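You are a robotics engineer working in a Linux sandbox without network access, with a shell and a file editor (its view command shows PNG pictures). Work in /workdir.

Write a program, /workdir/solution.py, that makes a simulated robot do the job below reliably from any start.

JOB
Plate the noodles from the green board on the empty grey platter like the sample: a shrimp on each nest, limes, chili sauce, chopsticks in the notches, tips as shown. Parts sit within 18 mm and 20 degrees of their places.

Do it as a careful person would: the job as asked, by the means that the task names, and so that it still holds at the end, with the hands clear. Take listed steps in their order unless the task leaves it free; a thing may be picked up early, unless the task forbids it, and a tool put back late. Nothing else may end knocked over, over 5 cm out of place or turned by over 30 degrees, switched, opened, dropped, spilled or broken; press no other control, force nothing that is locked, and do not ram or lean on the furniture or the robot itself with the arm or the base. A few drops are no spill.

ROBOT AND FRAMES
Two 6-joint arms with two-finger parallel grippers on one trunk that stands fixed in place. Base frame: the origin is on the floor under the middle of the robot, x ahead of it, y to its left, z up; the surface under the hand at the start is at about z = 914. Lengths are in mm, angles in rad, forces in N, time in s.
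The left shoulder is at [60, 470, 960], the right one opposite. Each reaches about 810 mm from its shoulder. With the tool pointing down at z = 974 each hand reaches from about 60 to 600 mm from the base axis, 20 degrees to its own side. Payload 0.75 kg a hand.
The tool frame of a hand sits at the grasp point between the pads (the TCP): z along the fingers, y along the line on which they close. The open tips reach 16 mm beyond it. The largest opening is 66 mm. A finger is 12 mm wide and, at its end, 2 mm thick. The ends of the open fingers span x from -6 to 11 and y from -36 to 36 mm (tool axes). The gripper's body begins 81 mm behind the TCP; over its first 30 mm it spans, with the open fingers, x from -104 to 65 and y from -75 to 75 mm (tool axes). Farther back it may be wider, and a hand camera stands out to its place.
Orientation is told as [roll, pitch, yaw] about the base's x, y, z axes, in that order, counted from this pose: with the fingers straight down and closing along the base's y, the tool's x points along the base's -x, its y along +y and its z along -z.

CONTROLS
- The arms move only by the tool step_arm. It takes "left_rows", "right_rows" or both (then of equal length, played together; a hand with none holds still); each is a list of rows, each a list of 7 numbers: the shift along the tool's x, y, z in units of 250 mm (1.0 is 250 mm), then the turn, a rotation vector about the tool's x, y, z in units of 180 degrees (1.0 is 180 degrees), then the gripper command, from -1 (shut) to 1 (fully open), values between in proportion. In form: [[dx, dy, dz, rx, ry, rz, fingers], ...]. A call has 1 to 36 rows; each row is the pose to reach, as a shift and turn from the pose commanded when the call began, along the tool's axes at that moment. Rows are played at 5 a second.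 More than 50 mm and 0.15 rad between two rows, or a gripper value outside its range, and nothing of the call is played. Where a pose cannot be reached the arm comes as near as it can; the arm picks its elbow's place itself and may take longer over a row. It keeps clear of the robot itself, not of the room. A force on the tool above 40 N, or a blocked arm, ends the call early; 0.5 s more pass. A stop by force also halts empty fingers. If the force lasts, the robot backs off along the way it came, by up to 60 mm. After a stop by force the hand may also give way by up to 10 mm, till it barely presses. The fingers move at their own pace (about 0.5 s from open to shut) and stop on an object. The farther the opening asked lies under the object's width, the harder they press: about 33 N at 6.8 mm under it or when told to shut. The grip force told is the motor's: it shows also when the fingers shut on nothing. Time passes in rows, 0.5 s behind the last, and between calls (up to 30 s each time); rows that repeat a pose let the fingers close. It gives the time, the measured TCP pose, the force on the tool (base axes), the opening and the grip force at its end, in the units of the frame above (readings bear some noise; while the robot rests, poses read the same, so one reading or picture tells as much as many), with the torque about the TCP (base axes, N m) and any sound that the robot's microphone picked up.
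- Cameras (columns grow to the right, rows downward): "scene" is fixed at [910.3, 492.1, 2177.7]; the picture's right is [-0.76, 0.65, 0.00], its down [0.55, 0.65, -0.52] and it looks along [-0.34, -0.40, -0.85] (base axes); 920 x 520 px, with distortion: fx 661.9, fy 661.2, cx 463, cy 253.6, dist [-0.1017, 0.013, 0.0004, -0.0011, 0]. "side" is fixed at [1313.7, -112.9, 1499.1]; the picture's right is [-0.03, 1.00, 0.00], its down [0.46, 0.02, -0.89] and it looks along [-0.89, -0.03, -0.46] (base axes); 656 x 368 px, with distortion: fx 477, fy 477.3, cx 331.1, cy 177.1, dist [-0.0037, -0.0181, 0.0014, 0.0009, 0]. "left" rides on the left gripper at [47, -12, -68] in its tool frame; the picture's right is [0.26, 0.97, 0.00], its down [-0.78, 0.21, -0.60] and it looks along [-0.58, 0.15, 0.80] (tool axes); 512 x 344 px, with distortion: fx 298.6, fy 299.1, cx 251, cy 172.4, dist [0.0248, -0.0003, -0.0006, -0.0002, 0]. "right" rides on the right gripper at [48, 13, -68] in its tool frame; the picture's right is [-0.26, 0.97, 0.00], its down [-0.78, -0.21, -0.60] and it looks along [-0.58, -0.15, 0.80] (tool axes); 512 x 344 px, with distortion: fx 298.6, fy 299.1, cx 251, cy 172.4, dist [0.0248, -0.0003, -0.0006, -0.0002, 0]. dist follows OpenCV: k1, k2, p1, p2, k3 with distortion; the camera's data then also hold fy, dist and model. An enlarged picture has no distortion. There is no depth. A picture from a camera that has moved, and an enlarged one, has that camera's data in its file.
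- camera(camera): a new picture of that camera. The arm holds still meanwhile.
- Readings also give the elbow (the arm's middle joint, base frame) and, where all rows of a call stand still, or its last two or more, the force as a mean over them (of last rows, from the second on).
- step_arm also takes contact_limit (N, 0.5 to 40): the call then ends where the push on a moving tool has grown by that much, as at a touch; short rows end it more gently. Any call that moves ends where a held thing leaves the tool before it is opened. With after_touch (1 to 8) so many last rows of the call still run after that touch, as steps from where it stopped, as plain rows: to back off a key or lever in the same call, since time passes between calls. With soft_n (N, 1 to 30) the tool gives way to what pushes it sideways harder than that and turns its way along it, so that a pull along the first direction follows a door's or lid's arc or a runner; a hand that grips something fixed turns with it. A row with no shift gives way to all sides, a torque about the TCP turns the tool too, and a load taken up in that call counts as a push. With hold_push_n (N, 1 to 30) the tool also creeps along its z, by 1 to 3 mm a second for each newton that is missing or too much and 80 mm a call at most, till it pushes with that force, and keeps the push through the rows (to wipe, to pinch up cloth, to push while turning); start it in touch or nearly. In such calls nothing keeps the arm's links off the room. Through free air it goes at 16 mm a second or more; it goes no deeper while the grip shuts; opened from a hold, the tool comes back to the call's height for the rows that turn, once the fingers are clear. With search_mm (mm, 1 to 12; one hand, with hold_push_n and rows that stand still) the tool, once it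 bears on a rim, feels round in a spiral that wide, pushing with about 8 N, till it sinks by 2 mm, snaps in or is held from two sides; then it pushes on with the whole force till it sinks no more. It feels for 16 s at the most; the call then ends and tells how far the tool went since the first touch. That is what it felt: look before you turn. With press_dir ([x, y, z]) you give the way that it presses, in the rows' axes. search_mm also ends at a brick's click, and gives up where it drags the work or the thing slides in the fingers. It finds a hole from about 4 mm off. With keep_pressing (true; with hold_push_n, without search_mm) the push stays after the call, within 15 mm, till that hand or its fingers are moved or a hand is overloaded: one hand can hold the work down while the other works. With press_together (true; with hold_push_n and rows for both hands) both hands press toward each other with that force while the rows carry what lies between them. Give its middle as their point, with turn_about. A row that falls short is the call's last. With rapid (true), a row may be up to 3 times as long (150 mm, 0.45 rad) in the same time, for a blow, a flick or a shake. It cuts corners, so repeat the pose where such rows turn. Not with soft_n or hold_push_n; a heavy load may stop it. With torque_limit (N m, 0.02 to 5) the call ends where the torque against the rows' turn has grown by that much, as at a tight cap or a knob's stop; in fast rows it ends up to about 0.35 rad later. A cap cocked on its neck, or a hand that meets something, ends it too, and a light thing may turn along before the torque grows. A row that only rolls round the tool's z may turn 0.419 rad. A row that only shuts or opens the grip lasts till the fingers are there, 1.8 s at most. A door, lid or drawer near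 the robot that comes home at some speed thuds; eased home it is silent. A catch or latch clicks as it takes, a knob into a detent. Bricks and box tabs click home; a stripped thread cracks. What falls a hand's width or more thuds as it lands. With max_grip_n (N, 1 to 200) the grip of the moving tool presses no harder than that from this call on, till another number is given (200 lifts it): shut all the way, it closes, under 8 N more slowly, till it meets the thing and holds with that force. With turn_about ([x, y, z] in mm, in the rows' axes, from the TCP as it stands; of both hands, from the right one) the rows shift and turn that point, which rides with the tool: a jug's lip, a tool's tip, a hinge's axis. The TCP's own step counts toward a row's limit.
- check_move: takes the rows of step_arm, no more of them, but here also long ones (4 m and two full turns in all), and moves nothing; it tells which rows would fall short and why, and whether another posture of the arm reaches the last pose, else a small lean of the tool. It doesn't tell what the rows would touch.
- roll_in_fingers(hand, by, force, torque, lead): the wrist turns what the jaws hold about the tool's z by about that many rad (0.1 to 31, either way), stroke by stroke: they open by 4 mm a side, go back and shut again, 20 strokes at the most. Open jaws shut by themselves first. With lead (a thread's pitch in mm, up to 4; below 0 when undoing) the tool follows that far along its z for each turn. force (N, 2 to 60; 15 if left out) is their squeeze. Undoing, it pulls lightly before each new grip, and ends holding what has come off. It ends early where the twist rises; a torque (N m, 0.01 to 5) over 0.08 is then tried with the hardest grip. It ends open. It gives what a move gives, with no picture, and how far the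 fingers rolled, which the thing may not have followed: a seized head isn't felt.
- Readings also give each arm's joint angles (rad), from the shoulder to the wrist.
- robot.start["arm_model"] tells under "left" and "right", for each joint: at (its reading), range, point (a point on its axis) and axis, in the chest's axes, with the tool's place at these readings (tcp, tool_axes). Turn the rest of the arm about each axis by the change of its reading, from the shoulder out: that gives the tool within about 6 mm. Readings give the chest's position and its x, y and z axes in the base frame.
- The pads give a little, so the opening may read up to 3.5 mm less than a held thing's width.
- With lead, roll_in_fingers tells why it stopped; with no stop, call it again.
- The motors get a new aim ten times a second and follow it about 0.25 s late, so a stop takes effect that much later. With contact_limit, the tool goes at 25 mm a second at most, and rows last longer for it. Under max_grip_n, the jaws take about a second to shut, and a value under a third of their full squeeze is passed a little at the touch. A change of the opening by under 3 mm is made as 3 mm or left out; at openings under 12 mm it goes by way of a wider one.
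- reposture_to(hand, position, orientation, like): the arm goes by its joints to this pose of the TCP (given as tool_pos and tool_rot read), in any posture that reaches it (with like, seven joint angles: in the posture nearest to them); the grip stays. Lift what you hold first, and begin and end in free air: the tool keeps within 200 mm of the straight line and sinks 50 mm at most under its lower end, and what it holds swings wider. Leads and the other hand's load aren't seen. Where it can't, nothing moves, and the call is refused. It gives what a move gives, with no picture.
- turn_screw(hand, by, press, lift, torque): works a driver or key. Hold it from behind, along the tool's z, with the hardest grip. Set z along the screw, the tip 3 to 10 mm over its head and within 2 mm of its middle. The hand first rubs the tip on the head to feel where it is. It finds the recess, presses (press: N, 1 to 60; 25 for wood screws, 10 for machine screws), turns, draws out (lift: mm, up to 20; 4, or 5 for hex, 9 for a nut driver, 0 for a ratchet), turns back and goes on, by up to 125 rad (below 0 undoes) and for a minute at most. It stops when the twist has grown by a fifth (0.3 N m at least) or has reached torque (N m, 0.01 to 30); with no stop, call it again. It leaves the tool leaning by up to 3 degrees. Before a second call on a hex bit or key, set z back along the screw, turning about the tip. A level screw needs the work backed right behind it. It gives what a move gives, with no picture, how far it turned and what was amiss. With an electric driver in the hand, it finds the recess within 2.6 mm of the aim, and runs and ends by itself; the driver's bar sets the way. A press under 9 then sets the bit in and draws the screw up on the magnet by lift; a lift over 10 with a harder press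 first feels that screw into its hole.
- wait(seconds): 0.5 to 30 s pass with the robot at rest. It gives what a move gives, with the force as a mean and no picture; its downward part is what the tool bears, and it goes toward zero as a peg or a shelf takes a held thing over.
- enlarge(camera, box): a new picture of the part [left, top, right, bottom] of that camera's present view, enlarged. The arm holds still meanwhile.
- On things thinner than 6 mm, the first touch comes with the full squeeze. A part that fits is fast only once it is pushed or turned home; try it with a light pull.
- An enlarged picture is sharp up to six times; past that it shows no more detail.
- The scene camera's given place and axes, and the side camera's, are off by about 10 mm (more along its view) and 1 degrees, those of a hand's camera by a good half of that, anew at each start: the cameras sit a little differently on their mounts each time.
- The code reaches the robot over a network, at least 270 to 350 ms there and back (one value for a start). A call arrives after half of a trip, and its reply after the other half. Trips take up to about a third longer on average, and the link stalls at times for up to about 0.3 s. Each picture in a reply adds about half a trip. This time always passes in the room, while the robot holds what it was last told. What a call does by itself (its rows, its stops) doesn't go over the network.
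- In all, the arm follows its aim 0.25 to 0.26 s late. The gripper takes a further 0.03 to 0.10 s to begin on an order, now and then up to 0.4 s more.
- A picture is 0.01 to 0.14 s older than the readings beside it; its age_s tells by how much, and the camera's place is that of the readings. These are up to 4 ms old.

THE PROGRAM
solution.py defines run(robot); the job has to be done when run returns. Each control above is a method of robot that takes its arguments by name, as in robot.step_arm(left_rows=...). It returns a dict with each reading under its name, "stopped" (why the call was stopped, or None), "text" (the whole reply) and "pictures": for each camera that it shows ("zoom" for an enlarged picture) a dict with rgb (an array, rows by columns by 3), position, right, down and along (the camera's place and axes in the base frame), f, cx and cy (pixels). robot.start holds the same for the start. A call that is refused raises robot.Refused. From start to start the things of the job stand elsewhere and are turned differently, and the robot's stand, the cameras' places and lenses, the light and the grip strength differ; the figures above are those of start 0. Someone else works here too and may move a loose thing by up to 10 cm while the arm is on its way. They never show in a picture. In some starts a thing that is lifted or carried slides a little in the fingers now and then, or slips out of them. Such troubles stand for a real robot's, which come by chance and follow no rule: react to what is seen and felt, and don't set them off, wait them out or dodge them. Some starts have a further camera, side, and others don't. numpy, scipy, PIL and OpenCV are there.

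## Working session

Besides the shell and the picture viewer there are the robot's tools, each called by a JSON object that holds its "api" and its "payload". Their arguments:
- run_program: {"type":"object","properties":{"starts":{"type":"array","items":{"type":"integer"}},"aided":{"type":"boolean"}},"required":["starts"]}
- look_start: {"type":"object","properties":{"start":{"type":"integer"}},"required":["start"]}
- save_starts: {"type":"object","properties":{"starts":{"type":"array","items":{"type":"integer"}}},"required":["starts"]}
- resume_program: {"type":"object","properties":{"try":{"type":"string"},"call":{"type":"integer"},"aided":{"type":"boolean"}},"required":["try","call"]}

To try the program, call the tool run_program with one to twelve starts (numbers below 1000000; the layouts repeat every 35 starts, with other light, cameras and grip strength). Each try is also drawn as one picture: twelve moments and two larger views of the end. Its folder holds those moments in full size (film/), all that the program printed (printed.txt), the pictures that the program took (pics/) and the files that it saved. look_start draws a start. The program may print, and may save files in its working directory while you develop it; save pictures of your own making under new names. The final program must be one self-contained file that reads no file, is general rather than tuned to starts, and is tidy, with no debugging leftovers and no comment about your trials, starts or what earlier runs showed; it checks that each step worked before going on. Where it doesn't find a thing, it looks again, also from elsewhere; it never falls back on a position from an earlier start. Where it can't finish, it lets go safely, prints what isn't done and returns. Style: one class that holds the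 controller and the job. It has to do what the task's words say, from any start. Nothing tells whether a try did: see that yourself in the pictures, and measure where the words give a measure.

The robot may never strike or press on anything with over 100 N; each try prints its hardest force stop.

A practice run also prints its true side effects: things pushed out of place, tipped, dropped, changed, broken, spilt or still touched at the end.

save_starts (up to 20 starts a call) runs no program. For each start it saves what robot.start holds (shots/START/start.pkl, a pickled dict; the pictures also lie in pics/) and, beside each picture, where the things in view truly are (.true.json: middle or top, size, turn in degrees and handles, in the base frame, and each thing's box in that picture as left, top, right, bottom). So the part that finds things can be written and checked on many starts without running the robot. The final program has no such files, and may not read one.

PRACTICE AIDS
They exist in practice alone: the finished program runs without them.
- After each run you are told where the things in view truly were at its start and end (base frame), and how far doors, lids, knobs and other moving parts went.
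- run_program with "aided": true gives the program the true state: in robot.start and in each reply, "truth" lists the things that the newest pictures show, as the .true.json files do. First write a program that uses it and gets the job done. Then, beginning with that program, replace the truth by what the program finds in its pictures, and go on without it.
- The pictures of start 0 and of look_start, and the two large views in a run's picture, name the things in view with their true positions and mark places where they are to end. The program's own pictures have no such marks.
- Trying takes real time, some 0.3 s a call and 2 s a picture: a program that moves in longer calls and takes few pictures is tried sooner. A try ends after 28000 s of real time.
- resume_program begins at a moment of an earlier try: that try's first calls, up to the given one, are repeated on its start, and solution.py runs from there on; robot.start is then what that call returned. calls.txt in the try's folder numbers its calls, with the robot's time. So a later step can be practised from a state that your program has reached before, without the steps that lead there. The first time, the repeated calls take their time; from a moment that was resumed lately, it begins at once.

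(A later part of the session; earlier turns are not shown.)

```bash
cd /workdir/dev; awk 'length>130 {print NR": "length}' final.py; sed -n 1,420p final.py
```

```text
649: 136
740: 138
966: 132
"""Plate noodle nests, shrimps, limes, chili sauce and chopsticks like the sample.

The outlines of the platter, the board and the fingers calibrate the cameras and the arms. Then the
program repeats one round until every place is filled: survey the counter, plan a grip for the next
part, check the part with the hand's camera, carry it over (by way of a free spot where one grip or
one arm does not do) and look at the result. Lengths are in mm and angles in rad.
"""
from itertools import islice, product
from types import SimpleNamespace as Record

import cv2
import numpy as np
from scipy.linalg import null_space
from scipy.spatial import ConvexHull
from scipy.spatial.transform import Rotation

# ------------------------------------------------------------------------------------------ geometry
# Poses are 4 x 4 matrices. These helpers also take stacks of them.

X, Y, Z = np.eye(3)
DOWN = np.diag([-1.0, 1.0, -1.0])


def turn(vector):
    vector = np.asarray(vector, float)
    return Rotation.from_rotvec(vector.reshape(-1, 3)).as_matrix().reshape(*vector.shape, 3)


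def about(axis, angle):
    return turn(np.multiply.outer(angle, axis))


def pose(rotation=np.eye(3), position=np.zeros(3)):
    result = np.zeros(np.broadcast_shapes(np.shape(rotation)[:-2], np.shape(position)[:-1]) + (4, 4))
    result[..., :3, :3], result[..., :3, 3], result[..., 3, 3] = rotation, position, 1
    return result


def inverse(frame):
    back = frame[..., :3, :3].swapaxes(-1, -2)
    return pose(back, -(back @ frame[..., :3, 3:])[..., 0])


def transform(frame, points):
    return points @ frame[..., :3, :3].swapaxes(-1, -2) + frame[..., None, :3, 3]


def twist(step):
    """The pose that six numbers give: a shift and a rotation vector."""
    return pose(turn(step[..., 3:]), step[..., :3])


def difference(start, end):
    """The twist that leads from one pose to another, in the axes of the first."""
    change = inverse(start) @ end
    vectors = Rotation.from_matrix(change[..., :3, :3].reshape(-1, 3, 3)).as_rotvec()
    return np.concatenate([change[..., :3, 3], vectors.reshape(*change.shape[:-2], 3)], -1)


def shifted(frame, shift):
    return pose(frame[..., :3, :3], frame[..., :3, 3] + shift)


def heading(frame):
    return np.arctan2(frame[..., 1, 0] - frame[..., 0, 1], frame[..., 0, 0] + frame[..., 1, 1])


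def lean(frame):
    return np.arccos(np.clip(frame[..., 2, 2], -1, 1))


def wrapped(angle):
    return (angle + np.pi) % (2 * np.pi) - np.pi


def grid(*axes):
    return np.stack(np.meshgrid(*axes, indexing='ij'), -1).reshape(-1, len(axes)).astype(float)


def unit(vectors):
    return vectors / np.linalg.norm(vectors, axis=-1, keepdims=True)


def lookup(image, pixels, mode=cv2.INTER_LINEAR):
    """The image's values at an array of (column, row) pairs."""
    flat = np.atleast_2d(pixels.reshape(-1, *pixels.shape[-2:])).astype(np.float32)
    values = [cv2.remap(image, rows, None, mode, borderMode=cv2.BORDER_REPLICATE)
              for rows in np.array_split(flat, len(flat) // 32000 + 1)]
    return np.concatenate(values).reshape(pixels.shape[:-1] + image.shape[2:])


# ------------------------------------------------------------------------------------------ the arms

SIDE = {'left': -1, 'right': 1}
UPPER_ARM, FOREARM, HAND = np.array([60.0, 0.0, 300.0]), 300.0, 199.7
JOINT_RANGE = np.array([[-2.0, -1.7, 0.46, -2.0, 0.2, -2.9], [2.0, 1.15, 3.0, 2.0, 2.1, 2.9]])  # for grips
JOINT_STOPS = np.array([[-3.0, -1.78, 0.3, -3.0, 0.1, -3.02], [3.0, 1.2, 3.08, 3.0, 2.17, 3.02]])  # for the way there
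STRETCH = 601.0  # farthest that the wrist is taken from the shoulder
JOINT_SCATTER = np.radians([0.08, 0.13, 0.22, 0.09, 0.2, 0.14])  # of the places at which the joints come to rest
MIDDLE = pose(position=np.array([400, 0, 950]))  # errors of the commanded pose are twists about this point
AIM_SPREAD, AIM_DRIFT = (np.diag(np.repeat(deviations, 3) ** 2) for deviations in ((7, 0.02), (0.4, 1e-4)))


def shoulder(hand):
    return np.array([60.0, -470.0 * SIDE[hand], 960.0])


def homeward(point):
    """The level vector from a point to the nearer shoulder."""
    return min(((shoulder(hand) - point) * (1, 1, 0) for hand in SIDE), key=np.linalg.norm)


def pointing(hand, spot, roll, tilt):
    """The axes of a tool over a spot that tilts away from its shoulder."""
    bearing = np.arctan2(*(spot[:2] - shoulder(hand)[:2])[::-1])
    return about(Z, bearing) @ about(Y, -tilt) @ DOWN @ about(Z, roll)


def tool_of(hand, joints):
    """Forward kinematics. All joints turn about +z or +y here, on both arms."""
    frame = pose(position=shoulder(hand))
    links = (0 * Z, 0 * Z, UPPER_ARM, FOREARM * Z, 0 * Z, 0 * Z)
    for k, (axis, link) in enumerate(zip((Z, Y, Y, Z, Y, Z), links)):
        frame = frame @ pose(about(axis, joints[..., k]), link)
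    return frame @ pose(position=HAND * Z)


def wrist_of(hand, tool):
    return tool[..., :3, 3] - HAND * tool[..., :3, 2] - shoulder(hand)


def joints_of(hand, tool):
    """Inverse kinematics, elbow up."""
    wrist, upper = wrist_of(hand, tool), np.linalg.norm(UPPER_ARM)
    span = np.clip(np.linalg.norm(wrist, axis=-1), 20, upper + FOREARM - 0.01)
    bearing = np.arctan2(wrist[..., 1], wrist[..., 0])
    rise = np.arctan2(wrist[..., 2], np.hypot(wrist[..., 0], wrist[..., 1]))
    rise = rise + np.arccos((upper ** 2 + span ** 2 - FOREARM ** 2) / (2 * upper * span))
    bend = np.arccos((span ** 2 - upper ** 2 - FOREARM ** 2) / (2 * upper * FOREARM))
    lift, pitch = np.arctan2(UPPER_ARM[2], UPPER_ARM[0]) - rise, np.pi / 2 - rise + bend
    rest = about(Y, -pitch) @ about(Z, -bearing) @ tool[..., :3, :3]
    return np.stack([bearing, lift, pitch - lift, np.arctan2(rest[..., 1, 2], rest[..., 0, 2]), lean(rest),
                     np.arctan2(rest[..., 2, 1], -rest[..., 2, 0])], -1)


def slack(hand, joints):
    """How far each joint sags under the arm's weight, and how far friction holds it off that place."""
    out = np.hypot(*wrist_of(hand, tool_of(hand, joints))[:2]) / 1000 - 0.5
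    return (np.radians([0, 1.25 + 2.52 * out, 0.48, 0, 0.06, 0]),
            np.radians([0.14, max(0.83 + 1.81 * out, 0.2), 0.35, 0.11, 0.15, 0.15]))


def in_rows(hand, start, end):
    """The way between two sets of joint angles, in steps that are short enough for a row."""
    for count in range(1, 200):
        joints = np.linspace(start, end, count + 1)
        steps = difference(tool_of(hand, joints[:-1]), tool_of(hand, joints[1:]))
        if (np.linalg.norm(steps.reshape(-1, 2, 3), axis=2) < (47, 0.14)).all():
            break
    return joints[1:]


# ------------------------------------------------------------------------------------------ shapes


def solid(pieces, spacing, part=lambda points, normals: np.zeros(len(points), int)):
    """A shape made of convex pieces, with evenly spread points on its surface, each in a part of it."""
    hulls, rng, samples = [ConvexHull(piece) for piece in pieces], np.random.default_rng(0), []
    for hull in hulls:
        corners = hull.points[hull.simplices]
        areas = np.linalg.norm(np.cross(corners[:, 1] - corners[:, 0], corners[:, 2] - corners[:, 0]), axis=1)
        faces = rng.choice(len(areas), int(20 * hull.area / spacing ** 2) + 1, p=areas / areas.sum())
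        points = np.einsum('nk,nkd->nd', rng.dirichlet(np.ones(3), len(faces)), corners[faces])
        depth = np.min([(points @ other.equations[:, :3].T + other.equations[:, 3]).max(1) for other in hulls], 0)
        samples.append(np.c_[points, hull.equations[faces, :3]][depth > -0.1])
    samples = np.vstack(samples)
    cells = np.c_[np.round(samples[:, :3] / spacing), np.round(samples[:, 3:] * 0.75)]
    _, cell, counts = np.unique(cells, axis=0, return_inverse=True, return_counts=True)
    means = np.stack([np.bincount(cell.ravel(), column) for column in samples.T], 1) / counts[:, None]
    points, normals = means[counts > 2, :3], unit(means[counts > 2, 3:])
    corners = np.vstack([hull.points[hull.vertices] for hull in hulls])
    corners = corners[np.unique(np.round(corners / spacing * 1.5), axis=0, return_index=True)[1]]
    return Record(pieces=pieces, planes=[hull.equations for hull in hulls], points=points, normals=normals,
                  areas=counts[counts > 2] * spacing ** 2 / 20, parts=part(points, normals),
                  skin=np.vstack([points, corners]))


def lathe(radii, heights):
    angles = np.linspace(0, 2 * np.pi, 28, endpoint=False)
    return np.vstack([np.c_[r * np.cos(angles), r * np.sin(angles), 0 * angles + z] for r, z in zip(radii, heights)])


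def ball(x, y, z, radius):
    return lathe(radius * np.sin(np.linspace(0.2, 2.94, 8)), radius * np.cos(np.linspace(0.2, 2.94, 8)))[::2] + (x, y, z)


def lime_shape():
    """A 60 degree wedge that lies on a cut face, with its edge along x and its skin toward +y."""
    along, across = grid(np.linspace(0, np.pi, 17), np.linspace(0, np.pi / 3, 6)).T
    points = np.c_[27 * np.cos(along), 24.4 * np.sin(along) * np.cos(across), 24.4 * np.sin(along) * np.sin(across)]
    return solid([points - (0, 12.3, 10.4)], 3.5, lambda points, normals: (normals[:, 1] > 0.05).astype(int))


def shrimp_shape():
    """A curl that is open toward -y, with its head at +x."""
    joints = [ball(*row) for row in ((15.5, 2.3, 1, 8), (9.6, 8.8, 1, 8.8), (1.3, 12, 1, 8.7), (-8.7, 9.8, 0.8, 7.7),
                                     (-14.2, 3.3, 0.5, 7.2), (-16, -4, 0.5, 5.5), (-14.2, -12.4, 0.5, 3.8))]
    tail = np.vstack([ball(-12.7, -14, 0.7, 4.7), ball(-11.4, -19.6, 0.7, 3.3), ball(-6.4, -12.2, 1, 2.4)])
    return solid([np.vstack(pair) for pair in zip(joints, joints[1:])] + [tail], 3.5,
                 lambda points, normals: (points[:, 1] < -11).astype(int))


def stick_shape():
    """A square chopstick along y, with its bare tip at +y. It lies as level as an even bar."""
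    lengths = np.linspace(-110, 110, 23)
    halves = np.interp(lengths, (-110, 60, 110), (3.7, 2.85, 2.15))
    shape = solid([np.vstack([grid((-h, h), (y,), (-h, h)) for y, h in zip(lengths, halves)])], 4,
                  lambda points, normals: (points[:, 1] > 60).astype(int))
    shape.skin = grid((-3.7, 3.7), np.linspace(-110, 110, 56), (-4, 4))
    return shape


def board_shape():
    rounding = ball(0, 0, 0, 3.5)
    return solid([np.vstack([rounding + corner for corner in grid((-167, 167), (-121.7, 121.7), (3.5, 6.5))])], 40)


COUNTER = 914.0
FINGER = np.vstack([grid((-2.1, 7.8), (0, 1.8), (16,)), grid((-25, 24), (6.3,), (-48,)), grid((-13, 20.6), (29.8,), (-48,))])
FINGERS = {side: solid([FINGER * (1, side, 1)], 5) for side in (1, -1)}
TRAYS = {'platter': solid([grid((-160.2, 160.2), (-85, 85), (16.8, 17))], 40), 'board': board_shape()}
TRAY_SIZE = {'platter': (320, 170), 'board': (340, 250)}
PLATTER_FLOOR, PLATTER_RIM, NOTCH_FLOOR, NOTCHES = 6.0, 18.0, 13.0, (108.0, 134.0)
BOARD_TOP, REST_TOP = 10.0, 24.0
STICK_SEATS = COUNTER + 4 + np.array([NOTCH_FLOOR, REST_TOP])

# Each kind of part: its number, its shape about its middle, half its height, whether it is round, and for
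# each part of its surface how well each colour speaks for it.
KINDS = {
    'nest': Record(count=3, half=15, round=True, looks=[{'nest': 1, 'shrimp': 0.35, 'flesh': 0.3}],
                   shape=solid([lathe((24.3, 27.9, 28.7, 28.3, 26, 23.9), (-15, -11, -4, 4, 11, 15))], 5)),
    'shrimp': Record(count=3, half=7, round=False, shape=shrimp_shape(),
                     looks=[{'shrimp': 1, 'red': 0.5, 'nest': 0.15}, {'red': 2, 'shrimp': 0.2}]),
    'lime': Record(count=2, half=10.4, round=False, shape=lime_shape(),
                   looks=[{'flesh': 1, 'skin': 0.5}, {'skin': 1, 'flesh': 0.55}]),
    'dish': Record(count=1, half=11, round=True, looks=[{'blue': 1, 'red': 0.3}, {'red': 1, 'blue': 0.8}],
                   shape=solid([lathe((20.6, 24.8, 25.6, 26.5), (-11, -8, -1, 11))], 5,
                               lambda points, normals: (normals[:, 2] > 0.9).astype(int))),
    'stick': Record(count=2, half=4, round=False, shape=stick_shape(),
                    looks=[{'red': 1, 'shrimp': 0.2}, {'shrimp': 0.9, 'nest': 0.7, 'counter': 0.4}]),
}
LIME_EDGE = pose(position=np.array([0, -12.3, -10.4]))
LIME_FLIP = LIME_EDGE @ pose(about(about(X, np.pi / 6) @ Y, np.pi)) @ inverse(LIME_EDGE)  # onto its other cut face
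LIME_FACE = LIME_EDGE @ pose(about(X, np.pi / 3))  # the upper cut face, with points on and beside its white lines
LIME_LINES = transform(pose(about(Z, np.radians([22, 53, 90, 127, 158]))), grid(range(6, 18), (-1.3, 0, 1.3), (0,)))
SHRIMP_FLIP = pose(about(X, 3.0), Z)  # as it lies upside down
for _name, _kind in KINDS.items():
    _spin = 0.001 if _kind.round else 1
    _kind.play = np.array([5, 5, 0, 0.05, 0, 0.04] if _name == 'stick' else [5, 5, 0, 0.25, 0.25, 0.3 * _spin])
    _kind.doubt = np.array([2, 3, 2, 0.025, 0.005, 0.025] if _name == 'stick' else [2, 2, 2, 0.09, 0.09, 0.09 * _spin])

# ------------------------------------------------------------------------------------------ pictures

# A pixel's features are log(R/G), log(G/B) and log(G), all relative to the counter's, and the log of its
# texture. Each colour is a sum of Gaussians: weight, means, deviations, correlation of the first two.
COLOURS = (
    ('counter', 2.28, (0.00, 0.00, 0.00, -4.46), (0.013, 0.026, 0.10, 0.32), 0.56),
    ('counter', 0.69, (-0.01, -0.05, -0.01, -3.91), (0.035, 0.076, 0.21, 0.72), 0.91),
    ('counter', 0.80, (0.07, 0.05, -0.35, -4.10), (0.060, 0.080, 0.35, 0.50), 0.60),
    ('board', 1.97, (-0.40, -0.16, -0.54, -3.86), (0.031, 0.031, 0.16, 0.47), 0.00),
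    ('board', 0.30, (-0.38, -0.14, -0.90, -3.50), (0.070, 0.060, 0.30, 0.70), 0.00),
    ('platter', 1.43, (-0.19, -0.38, -0.20, -4.31), (0.011, 0.021, 0.14, 0.35), 0.31),
    ('platter', 0.57, (-0.18, -0.36, -0.49, -3.33), (0.020, 0.044, 0.27, 0.70), 0.71),
    ('robot', 0.99, (-0.08, -0.21, -1.52, -3.36), (0.047, 0.082, 0.27, 0.62), 0.75),
    ('nest', 0.72, (0.02, 0.31, -0.07, -2.59), (0.038, 0.136, 0.19, 0.52), 0.70),
    ('nest', 0.27, (0.00, 0.33, -0.35, -1.75), (0.100, 0.200, 0.31, 0.47), 0.50),
    ('shrimp', 0.53, (0.07, 0.12, 0.05, -2.14), (0.053, 0.073, 0.17, 0.52), 0.70),
    ('shrimp', 0.46, (0.18, 0.20, -0.46, -1.45), (0.120, 0.137, 0.32, 0.42), 0.71),
    ('skin', 0.50, (-0.57, 0.72, -0.36, -2.38), (0.071, 0.190, 0.23, 0.66), -0.37),
    ('flesh', 0.50, (-0.27, 0.29, -0.03, -2.69), (0.064, 0.179, 0.22, 0.94), -0.07),
    ('blue', 0.22, (-0.31, -0.48, -0.50, -1.17), (0.096, 0.090, 0.27, 0.47), 0.39),
    ('blue', 0.28, (-0.57, -0.48, -0.73, -2.49), (0.156, 0.062, 0.21, 0.80), 0.49),
    ('red', 0.71, (0.50, -0.11, -0.68, -1.46), (0.185, 0.166, 0.29, 0.76), 0.41),
    ('red', 0.29, (0.81, -0.15, -1.41, -0.88), (0.163, 0.089, 0.36, 0.59), 0.34),
    ('red', 0.12, (0.18, -0.32, -0.15, -3.20), (0.130, 0.045, 0.35, 1.00), 0.40),
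)
SURFACES = {'counter': (0, 0, 0), 'board': (-0.40, -0.16, -0.52), 'platter': (-0.19, -0.38, -0.22)}
NEUTRAL = 0.4  # evidence that speaks neither for a part nor against it


def rays_of(view, pixels):
    return np.concatenate([(pixels - view.centre) / view.f, np.ones_like(pixels[..., :1])], -1)


def project(view, points):
    """Pixels of points that are given in the camera's frame."""
    return points[..., :2] / np.maximum(points[..., 2:], 1e-3) * view.f + view.centre


def white_balance(features, earlier):
    """The counter's colour: the offset that best explains these pixels as counter, board or platter.

    A camera keeps its cast, so after a few pictures it is sought only close to the earlier ones.
    """
    offsets = features[:, None] - np.array(list(SURFACES.values()))
    white = usual = np.median(earlier, 0) if earlier else np.array([0.2, 0.35, 5.0])
    for width in (0.12, 0.08, 0.05, 0.04, 0.03, 0.03) if len(earlier) < 5 else (0.02, 0.02, 0.02):
        weights = np.exp(-0.5 * (((offsets - white) / (width, width, 0.3)) ** 2).sum(-1))
        white = (np.einsum('nk,nkc->c', weights, offsets) + 10 * usual) / (weights.sum() + 10)
    return white


def camera_pose(picture):
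    axes = np.array([picture[name] for name in ('right', 'down', 'along')]).T
    return pose(Rotation.from_matrix(axes).as_matrix(), picture['position'])


def develop(picture, whites):
    """A picture without distortion, with its features and the chance of each colour at each pixel."""
    rgb, f, centre = picture['rgb'], picture['f'], np.array([picture['cx'], picture['cy']])
    height, width = rgb.shape[:2]
    lens, ideal = ([[f, 0, centre[0]], [0, fy, centre[1]], [0, 0, 1]] for fy in (picture.get('fy', f), f))
    source = cv2.initUndistortRectifyMap(np.array(lens), np.array(picture.get('dist', [0.0] * 5)), None,
                                         np.array(ideal), (width, height), cv2.CV_32FC2)[0]
    view = Record(f=f, centre=centre, told=camera_pose(picture),
                  hidden=((source < 2) | (source > (width - 3, height - 3))).any(-1))
    logs = np.log(cv2.GaussianBlur(lookup(rgb.astype(np.float32), source), (0, 0), 0.9) + 6)
    colour = np.dstack([logs[..., 0] - logs[..., 1], logs[..., 1] - logs[..., 2], logs[..., 1]])
    rays = rays_of(view, np.indices((width, height)).T.astype(np.float32)) @ view.told[:3, :3].T
    above = view.told[2, 3] - COUNTER - 10
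    spots = view.told[:2, 3] + above * rays[::8, ::8, :2] / np.maximum(-rays[::8, ::8, 2:], 1e-3)
    view.white = white_balance(colour[::8, ::8][(np.abs(spots - (450, 150)) < (170, 650)).all(-1)], whites)
    colour -= view.white.astype(np.float32)
    slope = sum(gain * cv2.Sobel(colour[..., k], -1, d, 1 - d, scale=1 / 8) ** 2
                for k, gain in ((0, 9), (2, 1)) for d in (0, 1))
    scale = f / above * np.maximum(-rays[..., 2], 0.6)
    texture = np.log(cv2.medianBlur(np.sqrt(slope), 5) * np.sqrt(scale).astype(np.float32) + 0.004)
    channels, view.chance = [*cv2.split(colour), texture], {}
    for name, weight, means, deviations, link in COLOURS:
        a, b, light, rough = ((channel - m) / d for channel, m, d in zip(channels, means, deviations))
        distance = (a - link * b) ** 2 / (1 - link ** 2) + b * b + light * light + rough * rough
        peak = float(weight / np.prod(deviations) / np.sqrt(1 - link ** 2))
        view.chance[name] = view.chance.get(name, 0) + peak * np.exp(-0.5 * np.minimum(distance, 80))
    total = sum(view.chance.values()) + 0.003
    view.chance = {name: density / total for name, density in view.chance.items()}
    view.colour, view.black = colour * np.array([1, 1, 0.5], np.float32), logs.max(-1) < 3
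    return view


def silhouette(view, shape, placed, margin=0):
    """The pixels that a shape covers; placed is its pose in the camera's frame."""
    mask = np.zeros(view.hidden.shape, np.uint8)
    for piece in shape.pieces:
        points = transform(placed, piece)
        if (points[:, 2] > 8).sum() > 2:
            hull = cv2.convexHull(np.round(8 * project(view, points[points[:, 2] > 8])).astype(np.int32))
            cv2.fillConvexPoly(mask, hull, 1, shift=3)
            if margin:
                cv2.polylines(mask, [hull], True, 1, 2 * margin, shift=3)
    return mask > 0


def outline(view, shape, placed, hidden, spacing):
    """Points along the visible outline of a shape, in its own frame, and their outward normals in the picture."""
    eye, points, normals = inverse(placed)[:3, 3], [], []
    for piece, planes in zip(shape.pieces, shape.planes):
        axis, rays = -planes[np.argmax(planes @ np.append(eye, 1)), :3], piece - eye
        flat = rays @ null_space([axis]) / np.maximum(rays @ axis, 1e-3)[:, None]
        corners = piece[cv2.convexHull(flat.astype(np.float32), returnPoints=False)[:, 0]]
        sides = np.roll(corners, -1, 0) - corners
        across = np.cross(sides, unit(corners + sides / 2 - eye))
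        ends = np.append(0, np.cumsum(np.linalg.norm(across, axis=1)))
        side, share = np.divmod(np.interp(np.arange(spacing / 2, ends[-1], spacing), ends, np.arange(len(ends))), 1)
        side = side.astype(int)
        points.append(corners[side] + share[:, None] * sides[side])
        normals.append(across[side] * np.sign((across[side] * (points[-1] - piece.mean(0))).sum(1))[:, None])
    points, normals = np.vstack(points), unit(np.vstack(normals) @ placed[:2, :3].T)
    seen = transform(placed, points)
    if len(shape.pieces) > 1:
        hidden = hidden | silhouette(view, shape, placed)
    covered = lookup(hidden.view(np.uint8), project(view, seen) + 2 * normals, cv2.INTER_NEAREST)
    keep = (seen[:, 2] > 10) & (covered == 0)
    return points[keep], normals[keep]


def find_edges(view, evidence, pixels, normals, reach, band):
    """Along each normal, the offset to the colour step where the evidence ends, and how clear that is (0 to 1)."""
    offsets = np.arange(-reach - band - 2, reach + band + 3)
    lines, at = pixels[:, None] + offsets[:, None] * normals[:, None], np.arange(band + 2, len(offsets) - band - 2)
    colour, sums = lookup(view.colour, lines), np.cumsum(lookup(evidence, lines), 1)
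    step = np.linalg.norm(colour[:, at + 1] + colour[:, at + 2] - colour[:, at - 1] - colour[:, at - 2], axis=2) / 2
    ending = (sums[:, at - 2] - sums[:, at - 2 - band] - sums[:, at + 1 + band] + sums[:, at + 1]) / band
    peak = np.pad((step[:, 1:-1] >= step[:, :-2]) & (step[:, 1:-1] > step[:, 2:]), ((0, 0), (1, 1)))
    peak &= lookup(view.hidden.view(np.uint8), lines[:, at], cv2.INTER_NEAREST) == 0
    clear = peak * np.minimum(step / 0.15, 1) * np.clip(1.5 * ending, 0.1, 1)
    best = ((clear + 0.2 * peak * step) * np.exp(-(offsets[at] / reach) ** 2)).argmax(1).clip(1, len(at) - 2)
    before, top, after = (step[np.arange(len(best)), best + k] for k in (-1, 0, 1))
    fine = np.clip(0.5 * (before - after) / np.minimum(before - 2 * top + after, -1e-6), -1, 1)
    return offsets[at][best] + fine, clear[np.arange(len(best)), best]


def fit_outlines(sights, mean, spread, reaches):
    """Update a Gaussian estimate so that shapes lie on their outlines in pictures. Gives its new mean and covariance.

    A sight has a view, a shape, its evidence picture, a mask of what hides it, a spacing, and place: the shape's
    pose in the camera's frame for a state. It gets share: how much of its outline was found (nan if none is in view).
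    """
    state, prior = mean.copy(), np.linalg.inv(spread)
    slopes = [difference(sight.place(mean), sight.place(mean + 1e-5 * np.eye(len(mean)))) / 1e-5 for sight in sights]
    for reach in reaches:
        information, pull = prior.copy(), prior @ (mean - state)
        for sight, slope in zip(sights, slopes):
            view, placed, sight.share = sight.view, sight.place(state), np.nan
            points, normals = outline(view, sight.shape, placed, sight.hidden, sight.spacing)
            if len(points) < 8:
                continue
            seen = transform(placed, points)
            scale = view.f / seen[:, 2]
            pixel_reach = int(np.clip(reach * np.median(scale), 3, 90))
            offsets, clear = find_edges(view, sight.evidence, project(view, seen), normals, pixel_reach,
```

```bash
cd /workdir/dev; sed -n 420,860p final.py
```

```text
            offsets, clear = find_edges(view, sight.evidence, project(view, seen), normals, pixel_reach,
                                        int(np.clip(2 * np.median(scale), 2, 6)))
            push = np.c_[normals, -(normals * seen[:, :2]).sum(1) / seen[:, 2]] @ placed[:3, :3] * scale[:, None]
            jacobian = np.c_[push, np.cross(points, push)] @ slope.T
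            noise = max(pixel_reach / 3, 0.9)
            weights = clear / (1 + (offsets / noise) ** 2)
            sight.share = np.mean(weights > 0.25)
            weights = weights / noise ** 2 / max(3, len(points) / 25)
            information += jacobian.T @ (weights[:, None] * jacobian)
            pull += jacobian.T @ (weights * offsets)
        state += np.linalg.solve(information, pull)
    return state, np.linalg.inv(information)


def evidence_for(view, kind, hidden):
    """One picture for each part of the kind's surface."""
    layers = np.dstack([sum(gain * view.chance[name] for name, gain in look.items()) for look in KINDS[kind].looks])
    layers[hidden] = NEUTRAL
    return layers


def agreement(view, kind, evidence, placed):
    """For poses in the camera's frame: the area (square pixels) that speaks for the part, and its whole area."""
    shape = KINDS[kind].shape
    seen = transform(placed.astype(np.float32), shape.points.astype(np.float32))
    facing = -np.einsum('...d,...d', seen, shape.normals @ placed[..., :3, :3].swapaxes(-1, -2))
    areas = np.maximum(facing, 0) * shape.areas * view.f ** 2 / np.maximum(seen[..., 2], 50) ** 3
    found = lookup(evidence, project(view, seen))[..., np.arange(len(shape.parts)), shape.parts]
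    return (areas * (found - NEUTRAL)).sum(-1), areas.sum(-1)


def climb(judge, starts, spread, rounds, rng):
    """Random search from each start; gives the results, best first. judge gives corrected poses and their values."""
    best, top = judge(starts)
    for k in range(rounds):
        steps = rng.normal(size=(len(best), 40, 6)) * rng.uniform(0, 1.4, (len(best), 40, 6)) * spread * 0.78 ** k
        tried, values = judge(pose(best[:, None, :3, :3] @ turn(steps[..., 3:]), best[:, None, :3, 3] + steps[..., :3]))
        rows, winners = np.arange(len(best)), values.argmax(1)
        better = values[rows, winners] > top
        best[better], top[better] = tried[rows, winners][better], values[rows, winners][better]
    return best[np.argsort(-top)]


# ------------------------------------------------------------------------------------------ the counter from above

MAP_ORIGIN, MAP_SIZE = np.array([200.0, -480.0]), (600, 1180)  # one pixel is one mm
COUNTER_DEPTH = 425.0  # from the front edge to the stove
STOVE_TOP = 120.0  # height allowed for the stove and what stands on it
SAMPLE_PROFILE = (14, 16, 44, 46), (0, 65, 65, 105)  # the sample may stand this far right of the platter, this high


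def relief(name):
    """Heights of a tray over the counter, in a picture about its middle with two pixels to the mm."""
    u, v = np.meshgrid(np.arange(-360, 361) / 2, np.arange(-270, 271) / 2)
    length, width = TRAY_SIZE[name]
    if name == 'board':
        rests = (np.abs(np.abs(u + 40) - 65) < 6) & (np.abs(v + 73) < 37)
        heights = np.where(rests, REST_TOP, BOARD_TOP)
    else:
        notch = np.clip(PLATTER_RIM + 2 * (np.abs(u[..., None] - NOTCHES).min(-1) - 7.5), NOTCH_FLOOR, PLATTER_RIM)
        heights = np.where((np.abs(u) < length / 2 - 6) & (np.abs(v) < width / 2 - 6), PLATTER_FLOOR, notch)
    return np.where((np.abs(u) <= length / 2) & (np.abs(v) <= width / 2), heights, 0).astype(np.float32)


RELIEFS = {name: relief(name) for name in TRAYS}


def height_at(heights, points):
    return lookup(heights, points[..., :2] - MAP_ORIGIN, cv2.INTER_NEAREST)


def lowered(shape, poses, heights):
    """The poses moved up or down until the shape just touches the ground."""
    points = transform(poses, shape.skin)
    return shifted(poses, (height_at(heights, points) - points[..., 2]).max(-1)[..., None] * Z)


def wobble(shape, poses, heights):
    """How far a shape that touches the ground would sink by tipping over a little."""
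    points = transform(poses, shape.skin)
    gaps, arms = points[..., 2] - height_at(heights, points), 0.15 * (points - poses[..., None, :3, 3])
    sinks = [(gaps - arms @ way).min(-1) for way in about(Z, np.arange(8) * np.pi / 4) @ X]
    return np.maximum(np.max(sinks, 0), 0)


def seated(kind, poses):
    """Whether a part is a chopstick at the height of the notches or of the rests."""
    return (kind == 'stick') & (np.abs(poses[..., 2, 3, None] - STICK_SEATS).min(-1) < 1)


def upside_down(thing):
    return thing.kind == 'shrimp' and lean(thing.pose) > np.pi / 2


def wrong_way_up(thing):
    return bool(thing.overturned or upside_down(thing))


def levelled(thing, heights):
    """The pose in which a thing lies flat on the ground, at its place and heading and the same way up."""
    rest = SHRIMP_FLIP if upside_down(thing) else pose()
    flat = pose(about(Z, heading(thing.pose @ inverse(rest))), thing.pose[:3, 3]) @ rest
    return lowered(KINDS[thing.kind].shape, flat, heights)


def with_things(heights, things, margin=0):
    """The height map with these things standing on it, each wider by a margin."""
    pieces = [transform(thing.pose, piece) for thing in things for piece in KINDS[thing.kind].shape.pieces]
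    tops = np.zeros_like(heights)
    for points in sorted(pieces, key=lambda points: points[:, 2].max()):
        hull, top = cv2.convexHull(np.round(points[:, :2] - MAP_ORIGIN).astype(np.int32)), float(points[:, 2].max())
        cv2.polylines(cv2.fillConvexPoly(tops, hull, top), [hull], True, top, max(2 * margin, 1))
    return np.maximum(heights, tops)


def grown(heights, margin):
    """The height map with all that stands out made wider by a margin."""
    square = cv2.dilate(heights, np.ones((margin // 2 * 2 + 1,) * 2, np.uint8))
    return cv2.dilate(square, cv2.getStructuringElement(cv2.MORPH_CROSS, (3, 3)), iterations=margin - margin // 2)


def from_above(view, image, height, step):
    """A picture laid on the map at a height (one number, or a map with that step)."""
    spots = grid(np.arange(0, MAP_SIZE[1], step), np.arange(0, MAP_SIZE[0], step))[:, ::-1] + MAP_ORIGIN
    spots = spots.reshape(-1, len(range(0, MAP_SIZE[0], step)), 2)
    points = np.dstack([spots, np.broadcast_to(height, spots.shape[:2])])
    return lookup(image, project(view, transform(inverse(view.pose), points))), spots


# ------------------------------------------------------------------------------------------ grips and places

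OPEN, TIP = 66.0, np.array([2.85, 0.0, 16.0])
FLOOR_GAP = 1.2  # the fingers as modelled touch a surface from this far


def finger_points():
    """Points on the finger on the +y side, with y counted from the face of its tip."""
    sections = []
    for back in (0, 3, 6, 10, 14, 19, 25, 32, 40, 50, 64, 78):
        low, high, inner, outer = (np.interp(back, (0, 64), ends) for ends in ((-2.1, -25), (7.8, 25), (0, 6.3), (1.8, 30)))
        sections.append(grid(np.linspace(low, high, 3), (inner, outer), (16 - back,)))
    return np.vstack(sections)


FINGER_POINTS = finger_points()
BODY_POINTS = np.vstack([grid((-25, 0, 25), np.linspace(-75, 75, 9), (-76, -100)), grid((45, 65), (-27, -9, 9, 27), (-76, -105)),
                         grid(np.linspace(-120, -40, 5), (-22, 0, 22), (-97, -140))])


def fingers_at(tools, openings, points=FINGER_POINTS):
    """The points of both fingers for stacks of tool poses and openings."""
    aside = tools[..., None, :3, 1] * np.asarray(openings)[..., None, None] / 2
    return np.concatenate([transform(tools, points * (1, side, 1)) + side * aside for side in (1, -1)], -2)


def grip_table(kind, *groups, spares=(12,)):
    """The ways to hold a part, as tool poses in its frame, from groups of sites, tilts and variants.

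    A site is the point between the pads, the bearing of the closing line from y, the width there and a cost. The
    tool tilts about the closing line. A variant is how far the tips reach past the site, how high they stay over
    the part's underside at least, how far the closing line sways from level, and a cost. Angles are in degrees.
    The variants of one grip make a family. A spare is how much wider than the part the fingers open.
    """
    families = [(*site, flip, tilt, variants) for sites, tilts, variants in groups
                for site, flip, tilt in product(sites, (0, 180), tilts)]
    rows = np.array([(*family[:-1], *variant, spare, k) for k, family in enumerate(families)
                     for variant, spare in product(family[-1], spares)])
    bearing, width, site_cost, flip, tilt, depth, least, sway, variant_cost, spare, family = rows[:, 3:].T
    axes = about(Z, np.radians(bearing)) @ about(X, np.radians(sway)) @ about(Y, np.radians(tilt))
    tools = pose(axes @ DOWN @ about(Z, np.radians(flip)), rows[:, :3]) @ pose(position=np.outer(depth, Z) - TIP)
    shape, openings = KINDS[kind].shape, np.minimum(width + spare, OPEN)
    height = fingers_at(tools, openings)[..., 2].min(1) - shape.skin[:, 2].min()
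    tools = shifted(tools, np.outer(np.maximum(least - height, 0), Z))
    points = fingers_at(tools, openings, FINGER_POINTS[:42])
    gaps = np.min([(points @ planes[:, :3].T + planes[:, 3]).max(-1) for planes in shape.planes], (0, 2))
    table = dict(tools=tools, widths=width, openings=openings, families=family, heights=np.maximum(height, least),
                 costs=site_cost + variant_cost + (max(spares) - spare) / 2)
    return Record(**{name: column[gaps > 1.5] for name, column in table.items()})


def either_way_up(grips):
    """A shrimp's grips, and their mirror images for one that lies upside down."""
    mirror = np.diag([1, -1, 1, 1])
    mirrored = dict(vars(grips), families=-1 - grips.families, tools=inverse(SHRIMP_FLIP) @ mirror @ grips.tools @ mirror)
    return Record(**{name: np.concatenate([column, mirrored[name]]) for name, column in vars(grips).items()})


def leeway(kind, yaws=(0,), rolls=(0,), drops=(0,), axis=Y):
    """How far from its resting pose a part may be let go: turned about the vertical, rolled, and raised.

    A rolled shrimp slides back as it falls level and, if it lands on its head, swings round. That is allowed for.
    """
    yaw, roll, drop = grid(yaws, rolls, drops).T
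    slide, swing = (kind == 'shrimp') * axis[1] * np.array([roll / 10, np.maximum(roll, 0) / 4.5])
    turns = pose(about(Z, np.radians(yaw - swing)) @ about(axis, np.radians(roll)), np.outer(slide, X))
    skin = KINDS[kind].shape.skin
    rise = skin[:, 2].min() - transform(turns, skin)[..., 2].min(-1)
    costs = (0 if KINDS[kind].round else yaw / 7) ** 2 + (roll / (25 if kind == 'stick' else 12)) ** 2 + drop / 5
    return Record(poses=shifted(turns, np.outer(rise + drop, Z)), costs=costs)


def turning_costs(kind, turned):
    """Infinite for the grips with which a part cannot be held so turned over level ground."""
    tools = turned @ GRIPS[kind].tools
    clear = transform(tools, BODY_POINTS)[..., 2].min(-1) + KINDS[kind].half > 6
    return np.where(clear & (lean(tools) > np.pi - 0.96), 18, np.inf)


TILTS = np.arange(-48, 49, 8)
GRIPS = {
    'nest': grip_table('nest', ([(0, 0, -2, 0, 57, 0)], TILTS, [(7, 3, 0, 0), (3, 3, 0, 0.6)])),
    'dish': grip_table('dish', ([(0, 0, 1, 0, 51.5, 0)], TILTS, [(7, 3, 0, 0), (3, 3, 0, 0.6)])),
    # A slippery wedge holds only at its very bottom. On level ground the tips have to touch the ground: across
    # it, with the finger at its skin a little lower, or from end to end. Where it overhangs they go under it.
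    # One that has rolled onto its skin is taken by the ends of its edge.
    'lime': grip_table(
        'lime',
        *(([(np.interp(tilt, (-10, 0, 8, 16, 24), (8.5, 8, 4, 1, -0.5)), 1, -15, 0, 21.5, max(tilt - 16, 0) / 14)], [tilt],
           [(0, 1.3, -8, 0)]) for tilt in TILTS),
        ([(0, -1, -15, 90, 52, 0.2)], TILTS[TILTS <= 0], [(0, 1.3, 0, 0)]),
        ([(0, -1.5, -15, 90, 52, 1)], [8], [(0, 1.3, 0, 0)]),
        ([(0, -9, -15, 90, 52, 1)], TILTS[TILTS >= 32], [(0, 1.3, 0, 0)]),
        ([(x, 0, -20, 0, 23, 0.2 + abs(x) / 30) for x in (-11, -6, 0, 6, 11)] + [(0, -3, -20, 90, 52, 0.4)], TILTS,
         [(0, -4, 0, 0), (0, -2.5, 0, 0.6)]),
        ([(0, -11, -9.6, 90, 52, 1)], range(-104, -63, 8), [(7, -9, 0, 0)])),
    'shrimp': either_way_up(grip_table(
        'shrimp',
        ([(1, 2.8, 1, 88, 44, 0), (1, -0.6, 1, 101, 44, 0.1), (3.5, 6, 1, 73, 41, 0.5), (-1.7, 3.2, 1, 117, 43, 0.3),
          (-1.6, 2, 1, 126, 43.5, 0.7)], TILTS, [(7, 2, 0, 0), (7, 3.5, 0, 1), (7, 1.3, -4, 1.5), (7, 1.3, 4, 1.5)]))),
    'stick': grip_table('stick', ([(0, y, 0, 90, 7.4, cost) for y, cost in zip((-80, -55, -35, -10, 15, 45), (4, 1.5, 0.5, 0, 0.5, 3))],
                                  TILTS, [(5, -9, 0, 0), (2, -9, 0, 0.2), (2, 1.3, 0, 0.5)]), spares=(12, 7.5)),
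}
GRIP_FORCE = {'nest': 4.6, 'shrimp': 5, 'lime': 12, 'dish': 12, 'stick': 25}
AS_IT_LIES = {name: leeway(name, range(-180, 180, 12) if kind.round else (0,)) for name, kind in KINDS.items()}
FOR_A_WHILE = {**AS_IT_LIES, 'lime': leeway('lime', rolls=(0, 25, 40), drops=(0, 5.5), axis=-X)}
LEEWAY = {**AS_IT_LIES, 'shrimp': leeway('shrimp', np.linspace(-10, 10, 7), range(-33, 34, 11)),
          'lime': leeway('lime', (-7, 0, 7), (0, 25, 40), (0, 5.5), -X), 'stick': leeway('stick', rolls=range(-30, 31, 10))}
# A lime on its wrong face is rolled over its edge and let go with its skin raised. That takes a grip from the skin's side.
# A shrimp that lies upside down is stood on its tail, leaning so that it falls the right way up.
TURN_OVER = {'lime': leeway('lime', rolls=(30, 20, 40), drops=(2, 4), axis=X),
             'shrimp': leeway('shrimp', rolls=range(79, 63, -3), axis=X)}
TURN_OVER['lime'].poses = TURN_OVER['lime'].poses @ LIME_FLIP
TURN_OVER['shrimp'].costs = 0.4 * (TURN_OVER['shrimp'].costs - TURN_OVER['shrimp'].costs.min())
TURNING_COSTS = {name: turning_costs(name, turns.poses[0]) for name, turns in TURN_OVER.items()}

# The sample, in the platter's frame (x toward the notches), in the order of the task: kind, x, y and turn in degrees.
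SAMPLE = (*(('nest', x, 35.5, 0) for x in (31, -42.5, -116)), *(('shrimp', x, 36.5, 20) for x in (31, -42.5, -116)),
          ('lime', -40.5, -42, 0), ('lime', -112.5, -42, 0), ('dish', 40, -41, 0), *(('stick', x, -3.5, 0) for x in NOTCHES))


# The calibration is one vector. Each entry: its prior deviations.
CALIBRATION = {
    'scene': (12, 12, 20, 0.018, 0.018, 0.018),
    'platter': (25, 25, 0.08), 'board': (25, 25, 0.08),
    **{(hand, 'joints'): (0.012, 0.004, 0.005, 0.045, 0.035, 0.05) for hand in SIDE},
    **{(hand, 'base'): (5, 4, 1) for hand in SIDE},
    **{(hand, 'tool'): (0.8, 0.5, 0.5) for hand in SIDE},
    **{(hand, 'eye'): (4, 4, 7, 0.006, 0.006, 0.006) for hand in SIDE},
    **{(camera, 'shake'): (0.4, 0.4, 0.4, 0.002, 0.002, 0.002) for camera in ('scene', *SIDE)},
}
SLOT = {name: slice(end - len(CALIBRATION[name]), end)
        for name, end in zip(CALIBRATION, np.cumsum([len(entry) for entry in CALIBRATION.values()]))}
RELAY_COST, SHOVE_COST = 2.0, 7.0
IN_HAND_NOISE = (2.5, 3, 2, 0.25, 0.14, 0.25)  # a smaller slide of a held part, in the tool's axes, is hardly believed


class Plater:
    """The controller and the job."""

    def __init__(self, robot):
        self.robot, self.readings, self.rng = robot, robot.start, np.random.default_rng(0)
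        self.spread = np.diag(np.concatenate(list(CALIBRATION.values())) ** 2.0)
        self.state = np.zeros(len(self.spread))
        self.whites = {camera: [] for camera in ('scene', *SIDE)}
        self.mount = {hand: inverse(self.read_tool(hand)) @ camera_pose(robot.start['pictures'][hand]) for hand in SIDE}
        self.scene_mount = camera_pose(robot.start['pictures']['scene'])
        self.aim = {hand: joints_of(hand, self.read_tool(hand)) for hand in SIDE}
        self.grip, self.aim_spread = dict.fromkeys(SIDE, 1.0), dict.fromkeys(SIDE, AIM_SPREAD)
        self.things, self.held, self.failed_grips, self.tries = [], None, [], dict.fromkeys(KINDS, 0)
        self.grip_costs, self.relays, self.turnovers = {kind: grips.costs for kind, grips in GRIPS.items()}, 0, 0
        self.front_edge, self.notch_vote = 230.0, 0.0
        self.map_ground()

    # -------------------------------------------------------------------------------------- where things are

    def read_tool(self, hand):
        axes = Rotation.from_euler('xyz', self.readings[hand + '_tool_rot']).as_matrix() @ DOWN
        return pose(axes, self.readings[hand + '_tool_pos'])

    def true_tool(self, hand, joints, state):
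        tool = tool_of(hand, joints + state[..., SLOT[hand, 'joints']]) @ self.flange(hand, state)
        return shifted(tool, state[..., SLOT[hand, 'base']])

    @staticmethod
    def flange(hand, state):
        return pose(position=state[..., SLOT[hand, 'tool']]) @ twist(state[..., SLOT[hand, 'shake']])

    def tool(self, hand):
        """Where the tool truly is."""
        return self.true_tool(hand, joints_of(hand, self.read_tool(hand)), self.state)

    def joints_for(self, hand, tool):
        """The joint readings at which the tool is truly at this pose."""
        tool = shifted(tool, -self.state[SLOT[hand, 'base']]) @ inverse(self.flange(hand, self.state))
        return joints_of(hand, tool) - self.state[SLOT[hand, 'joints']]

    def eye(self, hand, state):
        return self.mount[hand] @ twist(state[..., SLOT[hand, 'eye']])

    def camera(self, view, state):
        if view.name == 'scene':
            return view.told @ twist(state[..., SLOT['scene']] + state[..., SLOT['scene', 'shake']])
        joints = joints_of(view.name, view.told @ inverse(self.mount[view.name]))
        return self.true_tool(view.name, joints, state) @ self.eye(view.name, state)

    def tray(self, name, state=None):
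        place = (self.state if state is None else state)[..., SLOT[name]]
        return pose(about(Z, place[..., 2]), place * (1, 1, 0) + COUNTER * Z)

    def nearest_tray(self, thing):
        return min(TRAYS, key=lambda name: (np.abs((inverse(self.tray(name)) @ thing.pose)[:2, 3]) - np.array(TRAY_SIZE[name]) / 2).max())

    def forget(self, name, value=0.0):
        slot = SLOT[name]
        self.state[slot], self.spread[slot], self.spread[:, slot] = value, 0, 0
        self.spread[slot, slot] = np.diag(np.square(CALIBRATION[name]))

    def map_ground(self):
        self.ground = np.full(MAP_SIZE[::-1], COUNTER, np.float32)
        for name, heights in RELIEFS.items():
            back = 2 * (inverse(self.tray(name)) @ pose(position=np.append(MAP_ORIGIN, 0)))[:2, [0, 1, 3]]
            back[:, 2] += np.array(heights.shape[::-1]) // 2
            laid = cv2.warpAffine(heights, back, MAP_SIZE, flags=cv2.INTER_NEAREST | cv2.WARP_INVERSE_MAP)
            self.ground = np.maximum(self.ground, COUNTER + laid)
        x, y = np.meshgrid(*(np.arange(size, dtype=np.float32) + origin for size, origin in zip(MAP_SIZE, MAP_ORIGIN)))
        inland = x - self.front_edge
        beside = transform(self.tray('platter'), TRAYS['platter'].pieces[0])[:, 1].min() - y
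        self.room = np.minimum.reduce([inland, COUNTER_DEPTH - inland, 15 - beside]).astype(np.float32)
        heights = np.maximum(self.ground, COUNTER + np.interp(beside, *SAMPLE_PROFILE)).astype(np.float32)
        self.wider_ground = {margin: grown(heights, margin) for margin in (2, 6, 14)}
        self.wider_ground[14][inland > COUNTER_DEPTH + 20] = COUNTER + STOVE_TOP

    def others(self, thing):
        return [other for other in self.things if other is not thing]

    def knows(self, thing):
        return any(other is thing for other in self.things)

    def missing(self):
        known = [thing.kind for thing in self.things + [self.held] * bool(self.held)]
        return [name for name, kind in KINDS.items() if known.count(name) < kind.count]

    def support(self, kind):
        """The height map that a part of this kind can lie on."""
        return with_things(self.ground, [thing for thing in self.things if kind == 'shrimp' and thing.kind == 'nest'])

    # -------------------------------------------------------------------------------------- seeing

    def picture(self, camera, points=None):
        """A new view; of the scene camera enlarged so that it just shows these points."""
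        if points is None:
            picture = self.robot.camera(camera=camera)['pictures'][camera]
        else:
            lens = self.robot.start['pictures'][camera]
            seen = transform(inverse(self.scene_mount @ twist(self.state[SLOT['scene']])), points)
            flat = seen[:, :2] / seen[:, 2:]
            pixels = flat * (1 + lens['dist'][0] * (flat ** 2).sum(1, keepdims=True)) * lens['f'] + (lens['cx'], lens['cy'])
            whole = np.array(lens['rgb'].shape[1::-1])
            size = whole * np.clip((np.ptp(pixels, axis=0) / whole).max(), 1 / 6, 1)
            corner = np.clip((pixels.min(0) + pixels.max(0) - size) / 2, 0, whole - size)
            picture = self.robot.enlarge(camera=camera, box=[int(v) for v in (*corner, *(corner + size))])['pictures']['zoom']
        view = develop(picture, self.whites[camera])
        view.name = camera
        self.whites[camera].append(view.white)
        self.forget((camera, 'shake'))
        view.pose, view.frame = self.camera(view, self.state), view.hidden
        if camera in SIDE:
            view.opening = self.readings[camera + '_gripper_width']
            self.hide_fingers(view)
        return view

    def finger_sights(self, view):
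        dark = np.clip(-4 * view.colour[..., 2] - 1.4, view.chance['robot'], 1)
        return [Record(view=view, shape=shape, evidence=dark, hidden=view.frame, spacing=1,
                       place=lambda state, y=side * view.opening / 2: inverse(self.eye(view.name, state)) @ pose(position=y * Y))
                for side, shape in FINGERS.items()]

    def hide_fingers(self, view):
        view.hidden = view.frame | (cv2.dilate(view.black.view(np.uint8), np.ones((7, 7), np.uint8)) > 0)
        for sight in self.finger_sights(view):
            view.hidden |= silhouette(view, sight.shape, sight.place(self.state), 4)

    def fit_fingers(self, hand, views):
        """Find the place of a hand's camera on the hand, from the best of several first guesses."""
        fits = []
        for view in views:
            view.hidden = view.frame
        sights = [sight for view in views[::2] for sight in self.finger_sights(view)]
        for guess in grid((-8, 0, 8), (-4, 4), (-9, 9)):
            self.forget((hand, 'eye'), np.append(guess, (0, 0, 0)))
            state, spread = fit_outlines(sights, self.state, self.spread, (12, 10, 8, 6, 4, 3, 2, 1, 0.7))
            fits.append((np.nan_to_num([sight.share for sight in sights]).mean(), state, spread))
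        share, self.state, self.spread = max(fits, key=lambda fit: fit[0])
        for view in views:
            self.hide_fingers(view)
        return share > 0.75

    def find_tray(self, view, name):
        """Find a tray anew, as a rectangle of its colour and size. The sample's platter shows less of the colour."""
        chance, spots = from_above(view, view.chance[name] * ~view.hidden, COUNTER + 12, 4)
        chance[spots[..., 0] < 250] = 0
        old, offsets = self.state[SLOT[name]].copy(), grid(*[np.arange(-240, 241, 4)] * 2)[:, ::-1]
        near = np.linalg.norm(spots - old[:2], axis=-1) < 150 if old.any() else spots[..., 0] < 620
        found = []
        for angle in old[2] + np.radians(np.arange(-90, 90, 2)):
            out = (np.abs(offsets @ about(Z, angle)[:2, :2]) - np.array(TRAY_SIZE[name]) / 2).max(1).reshape(121, 121)
            inside, border, ring = out < 0, (out < 0) & (out > -20), (out > 4) & (out < 24)
            template = (inside / inside.sum() + border / border.sum()) / 2 - ring / ring.sum()
            score = cv2.filter2D(chance, -1, template, borderType=cv2.BORDER_CONSTANT)[near]
            found.append((score.max(), (*spots[near][score.argmax()], angle)))
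        score, place = max(found)
        if score > 0.35:
            riders = [thing for thing in self.things if self.nearest_tray(thing) == name]
            before = self.tray(name)
            self.forget(name, place)
            for thing in riders:
                thing.pose = self.tray(name) @ inverse(before) @ thing.pose
            self.map_ground()
        return score > 0.35

    def find_front_edge(self, view):
        """The plain counter ends at the first unbroken line toward the robot; with none in view, at the nearest tray."""
        colour, spots = (layer[65:515, :80] for layer in from_above(view, view.colour, COUNTER, 2))
        lines = np.percentile(np.linalg.norm(colour[:, 4:] - colour[:, :-4], axis=-1), 15, axis=0) > 0.045
        nearest_tray = min(transform(self.tray(name), shape.pieces[0])[:, 0].min() for name, shape in TRAYS.items())
        self.front_edge = max(spots[0, :-4, 0][lines], default=nearest_tray - 10)
        self.map_ground()

    def cover(self, view, things, margin=3):
        hidden = view.hidden.copy()
        for thing in things:
```

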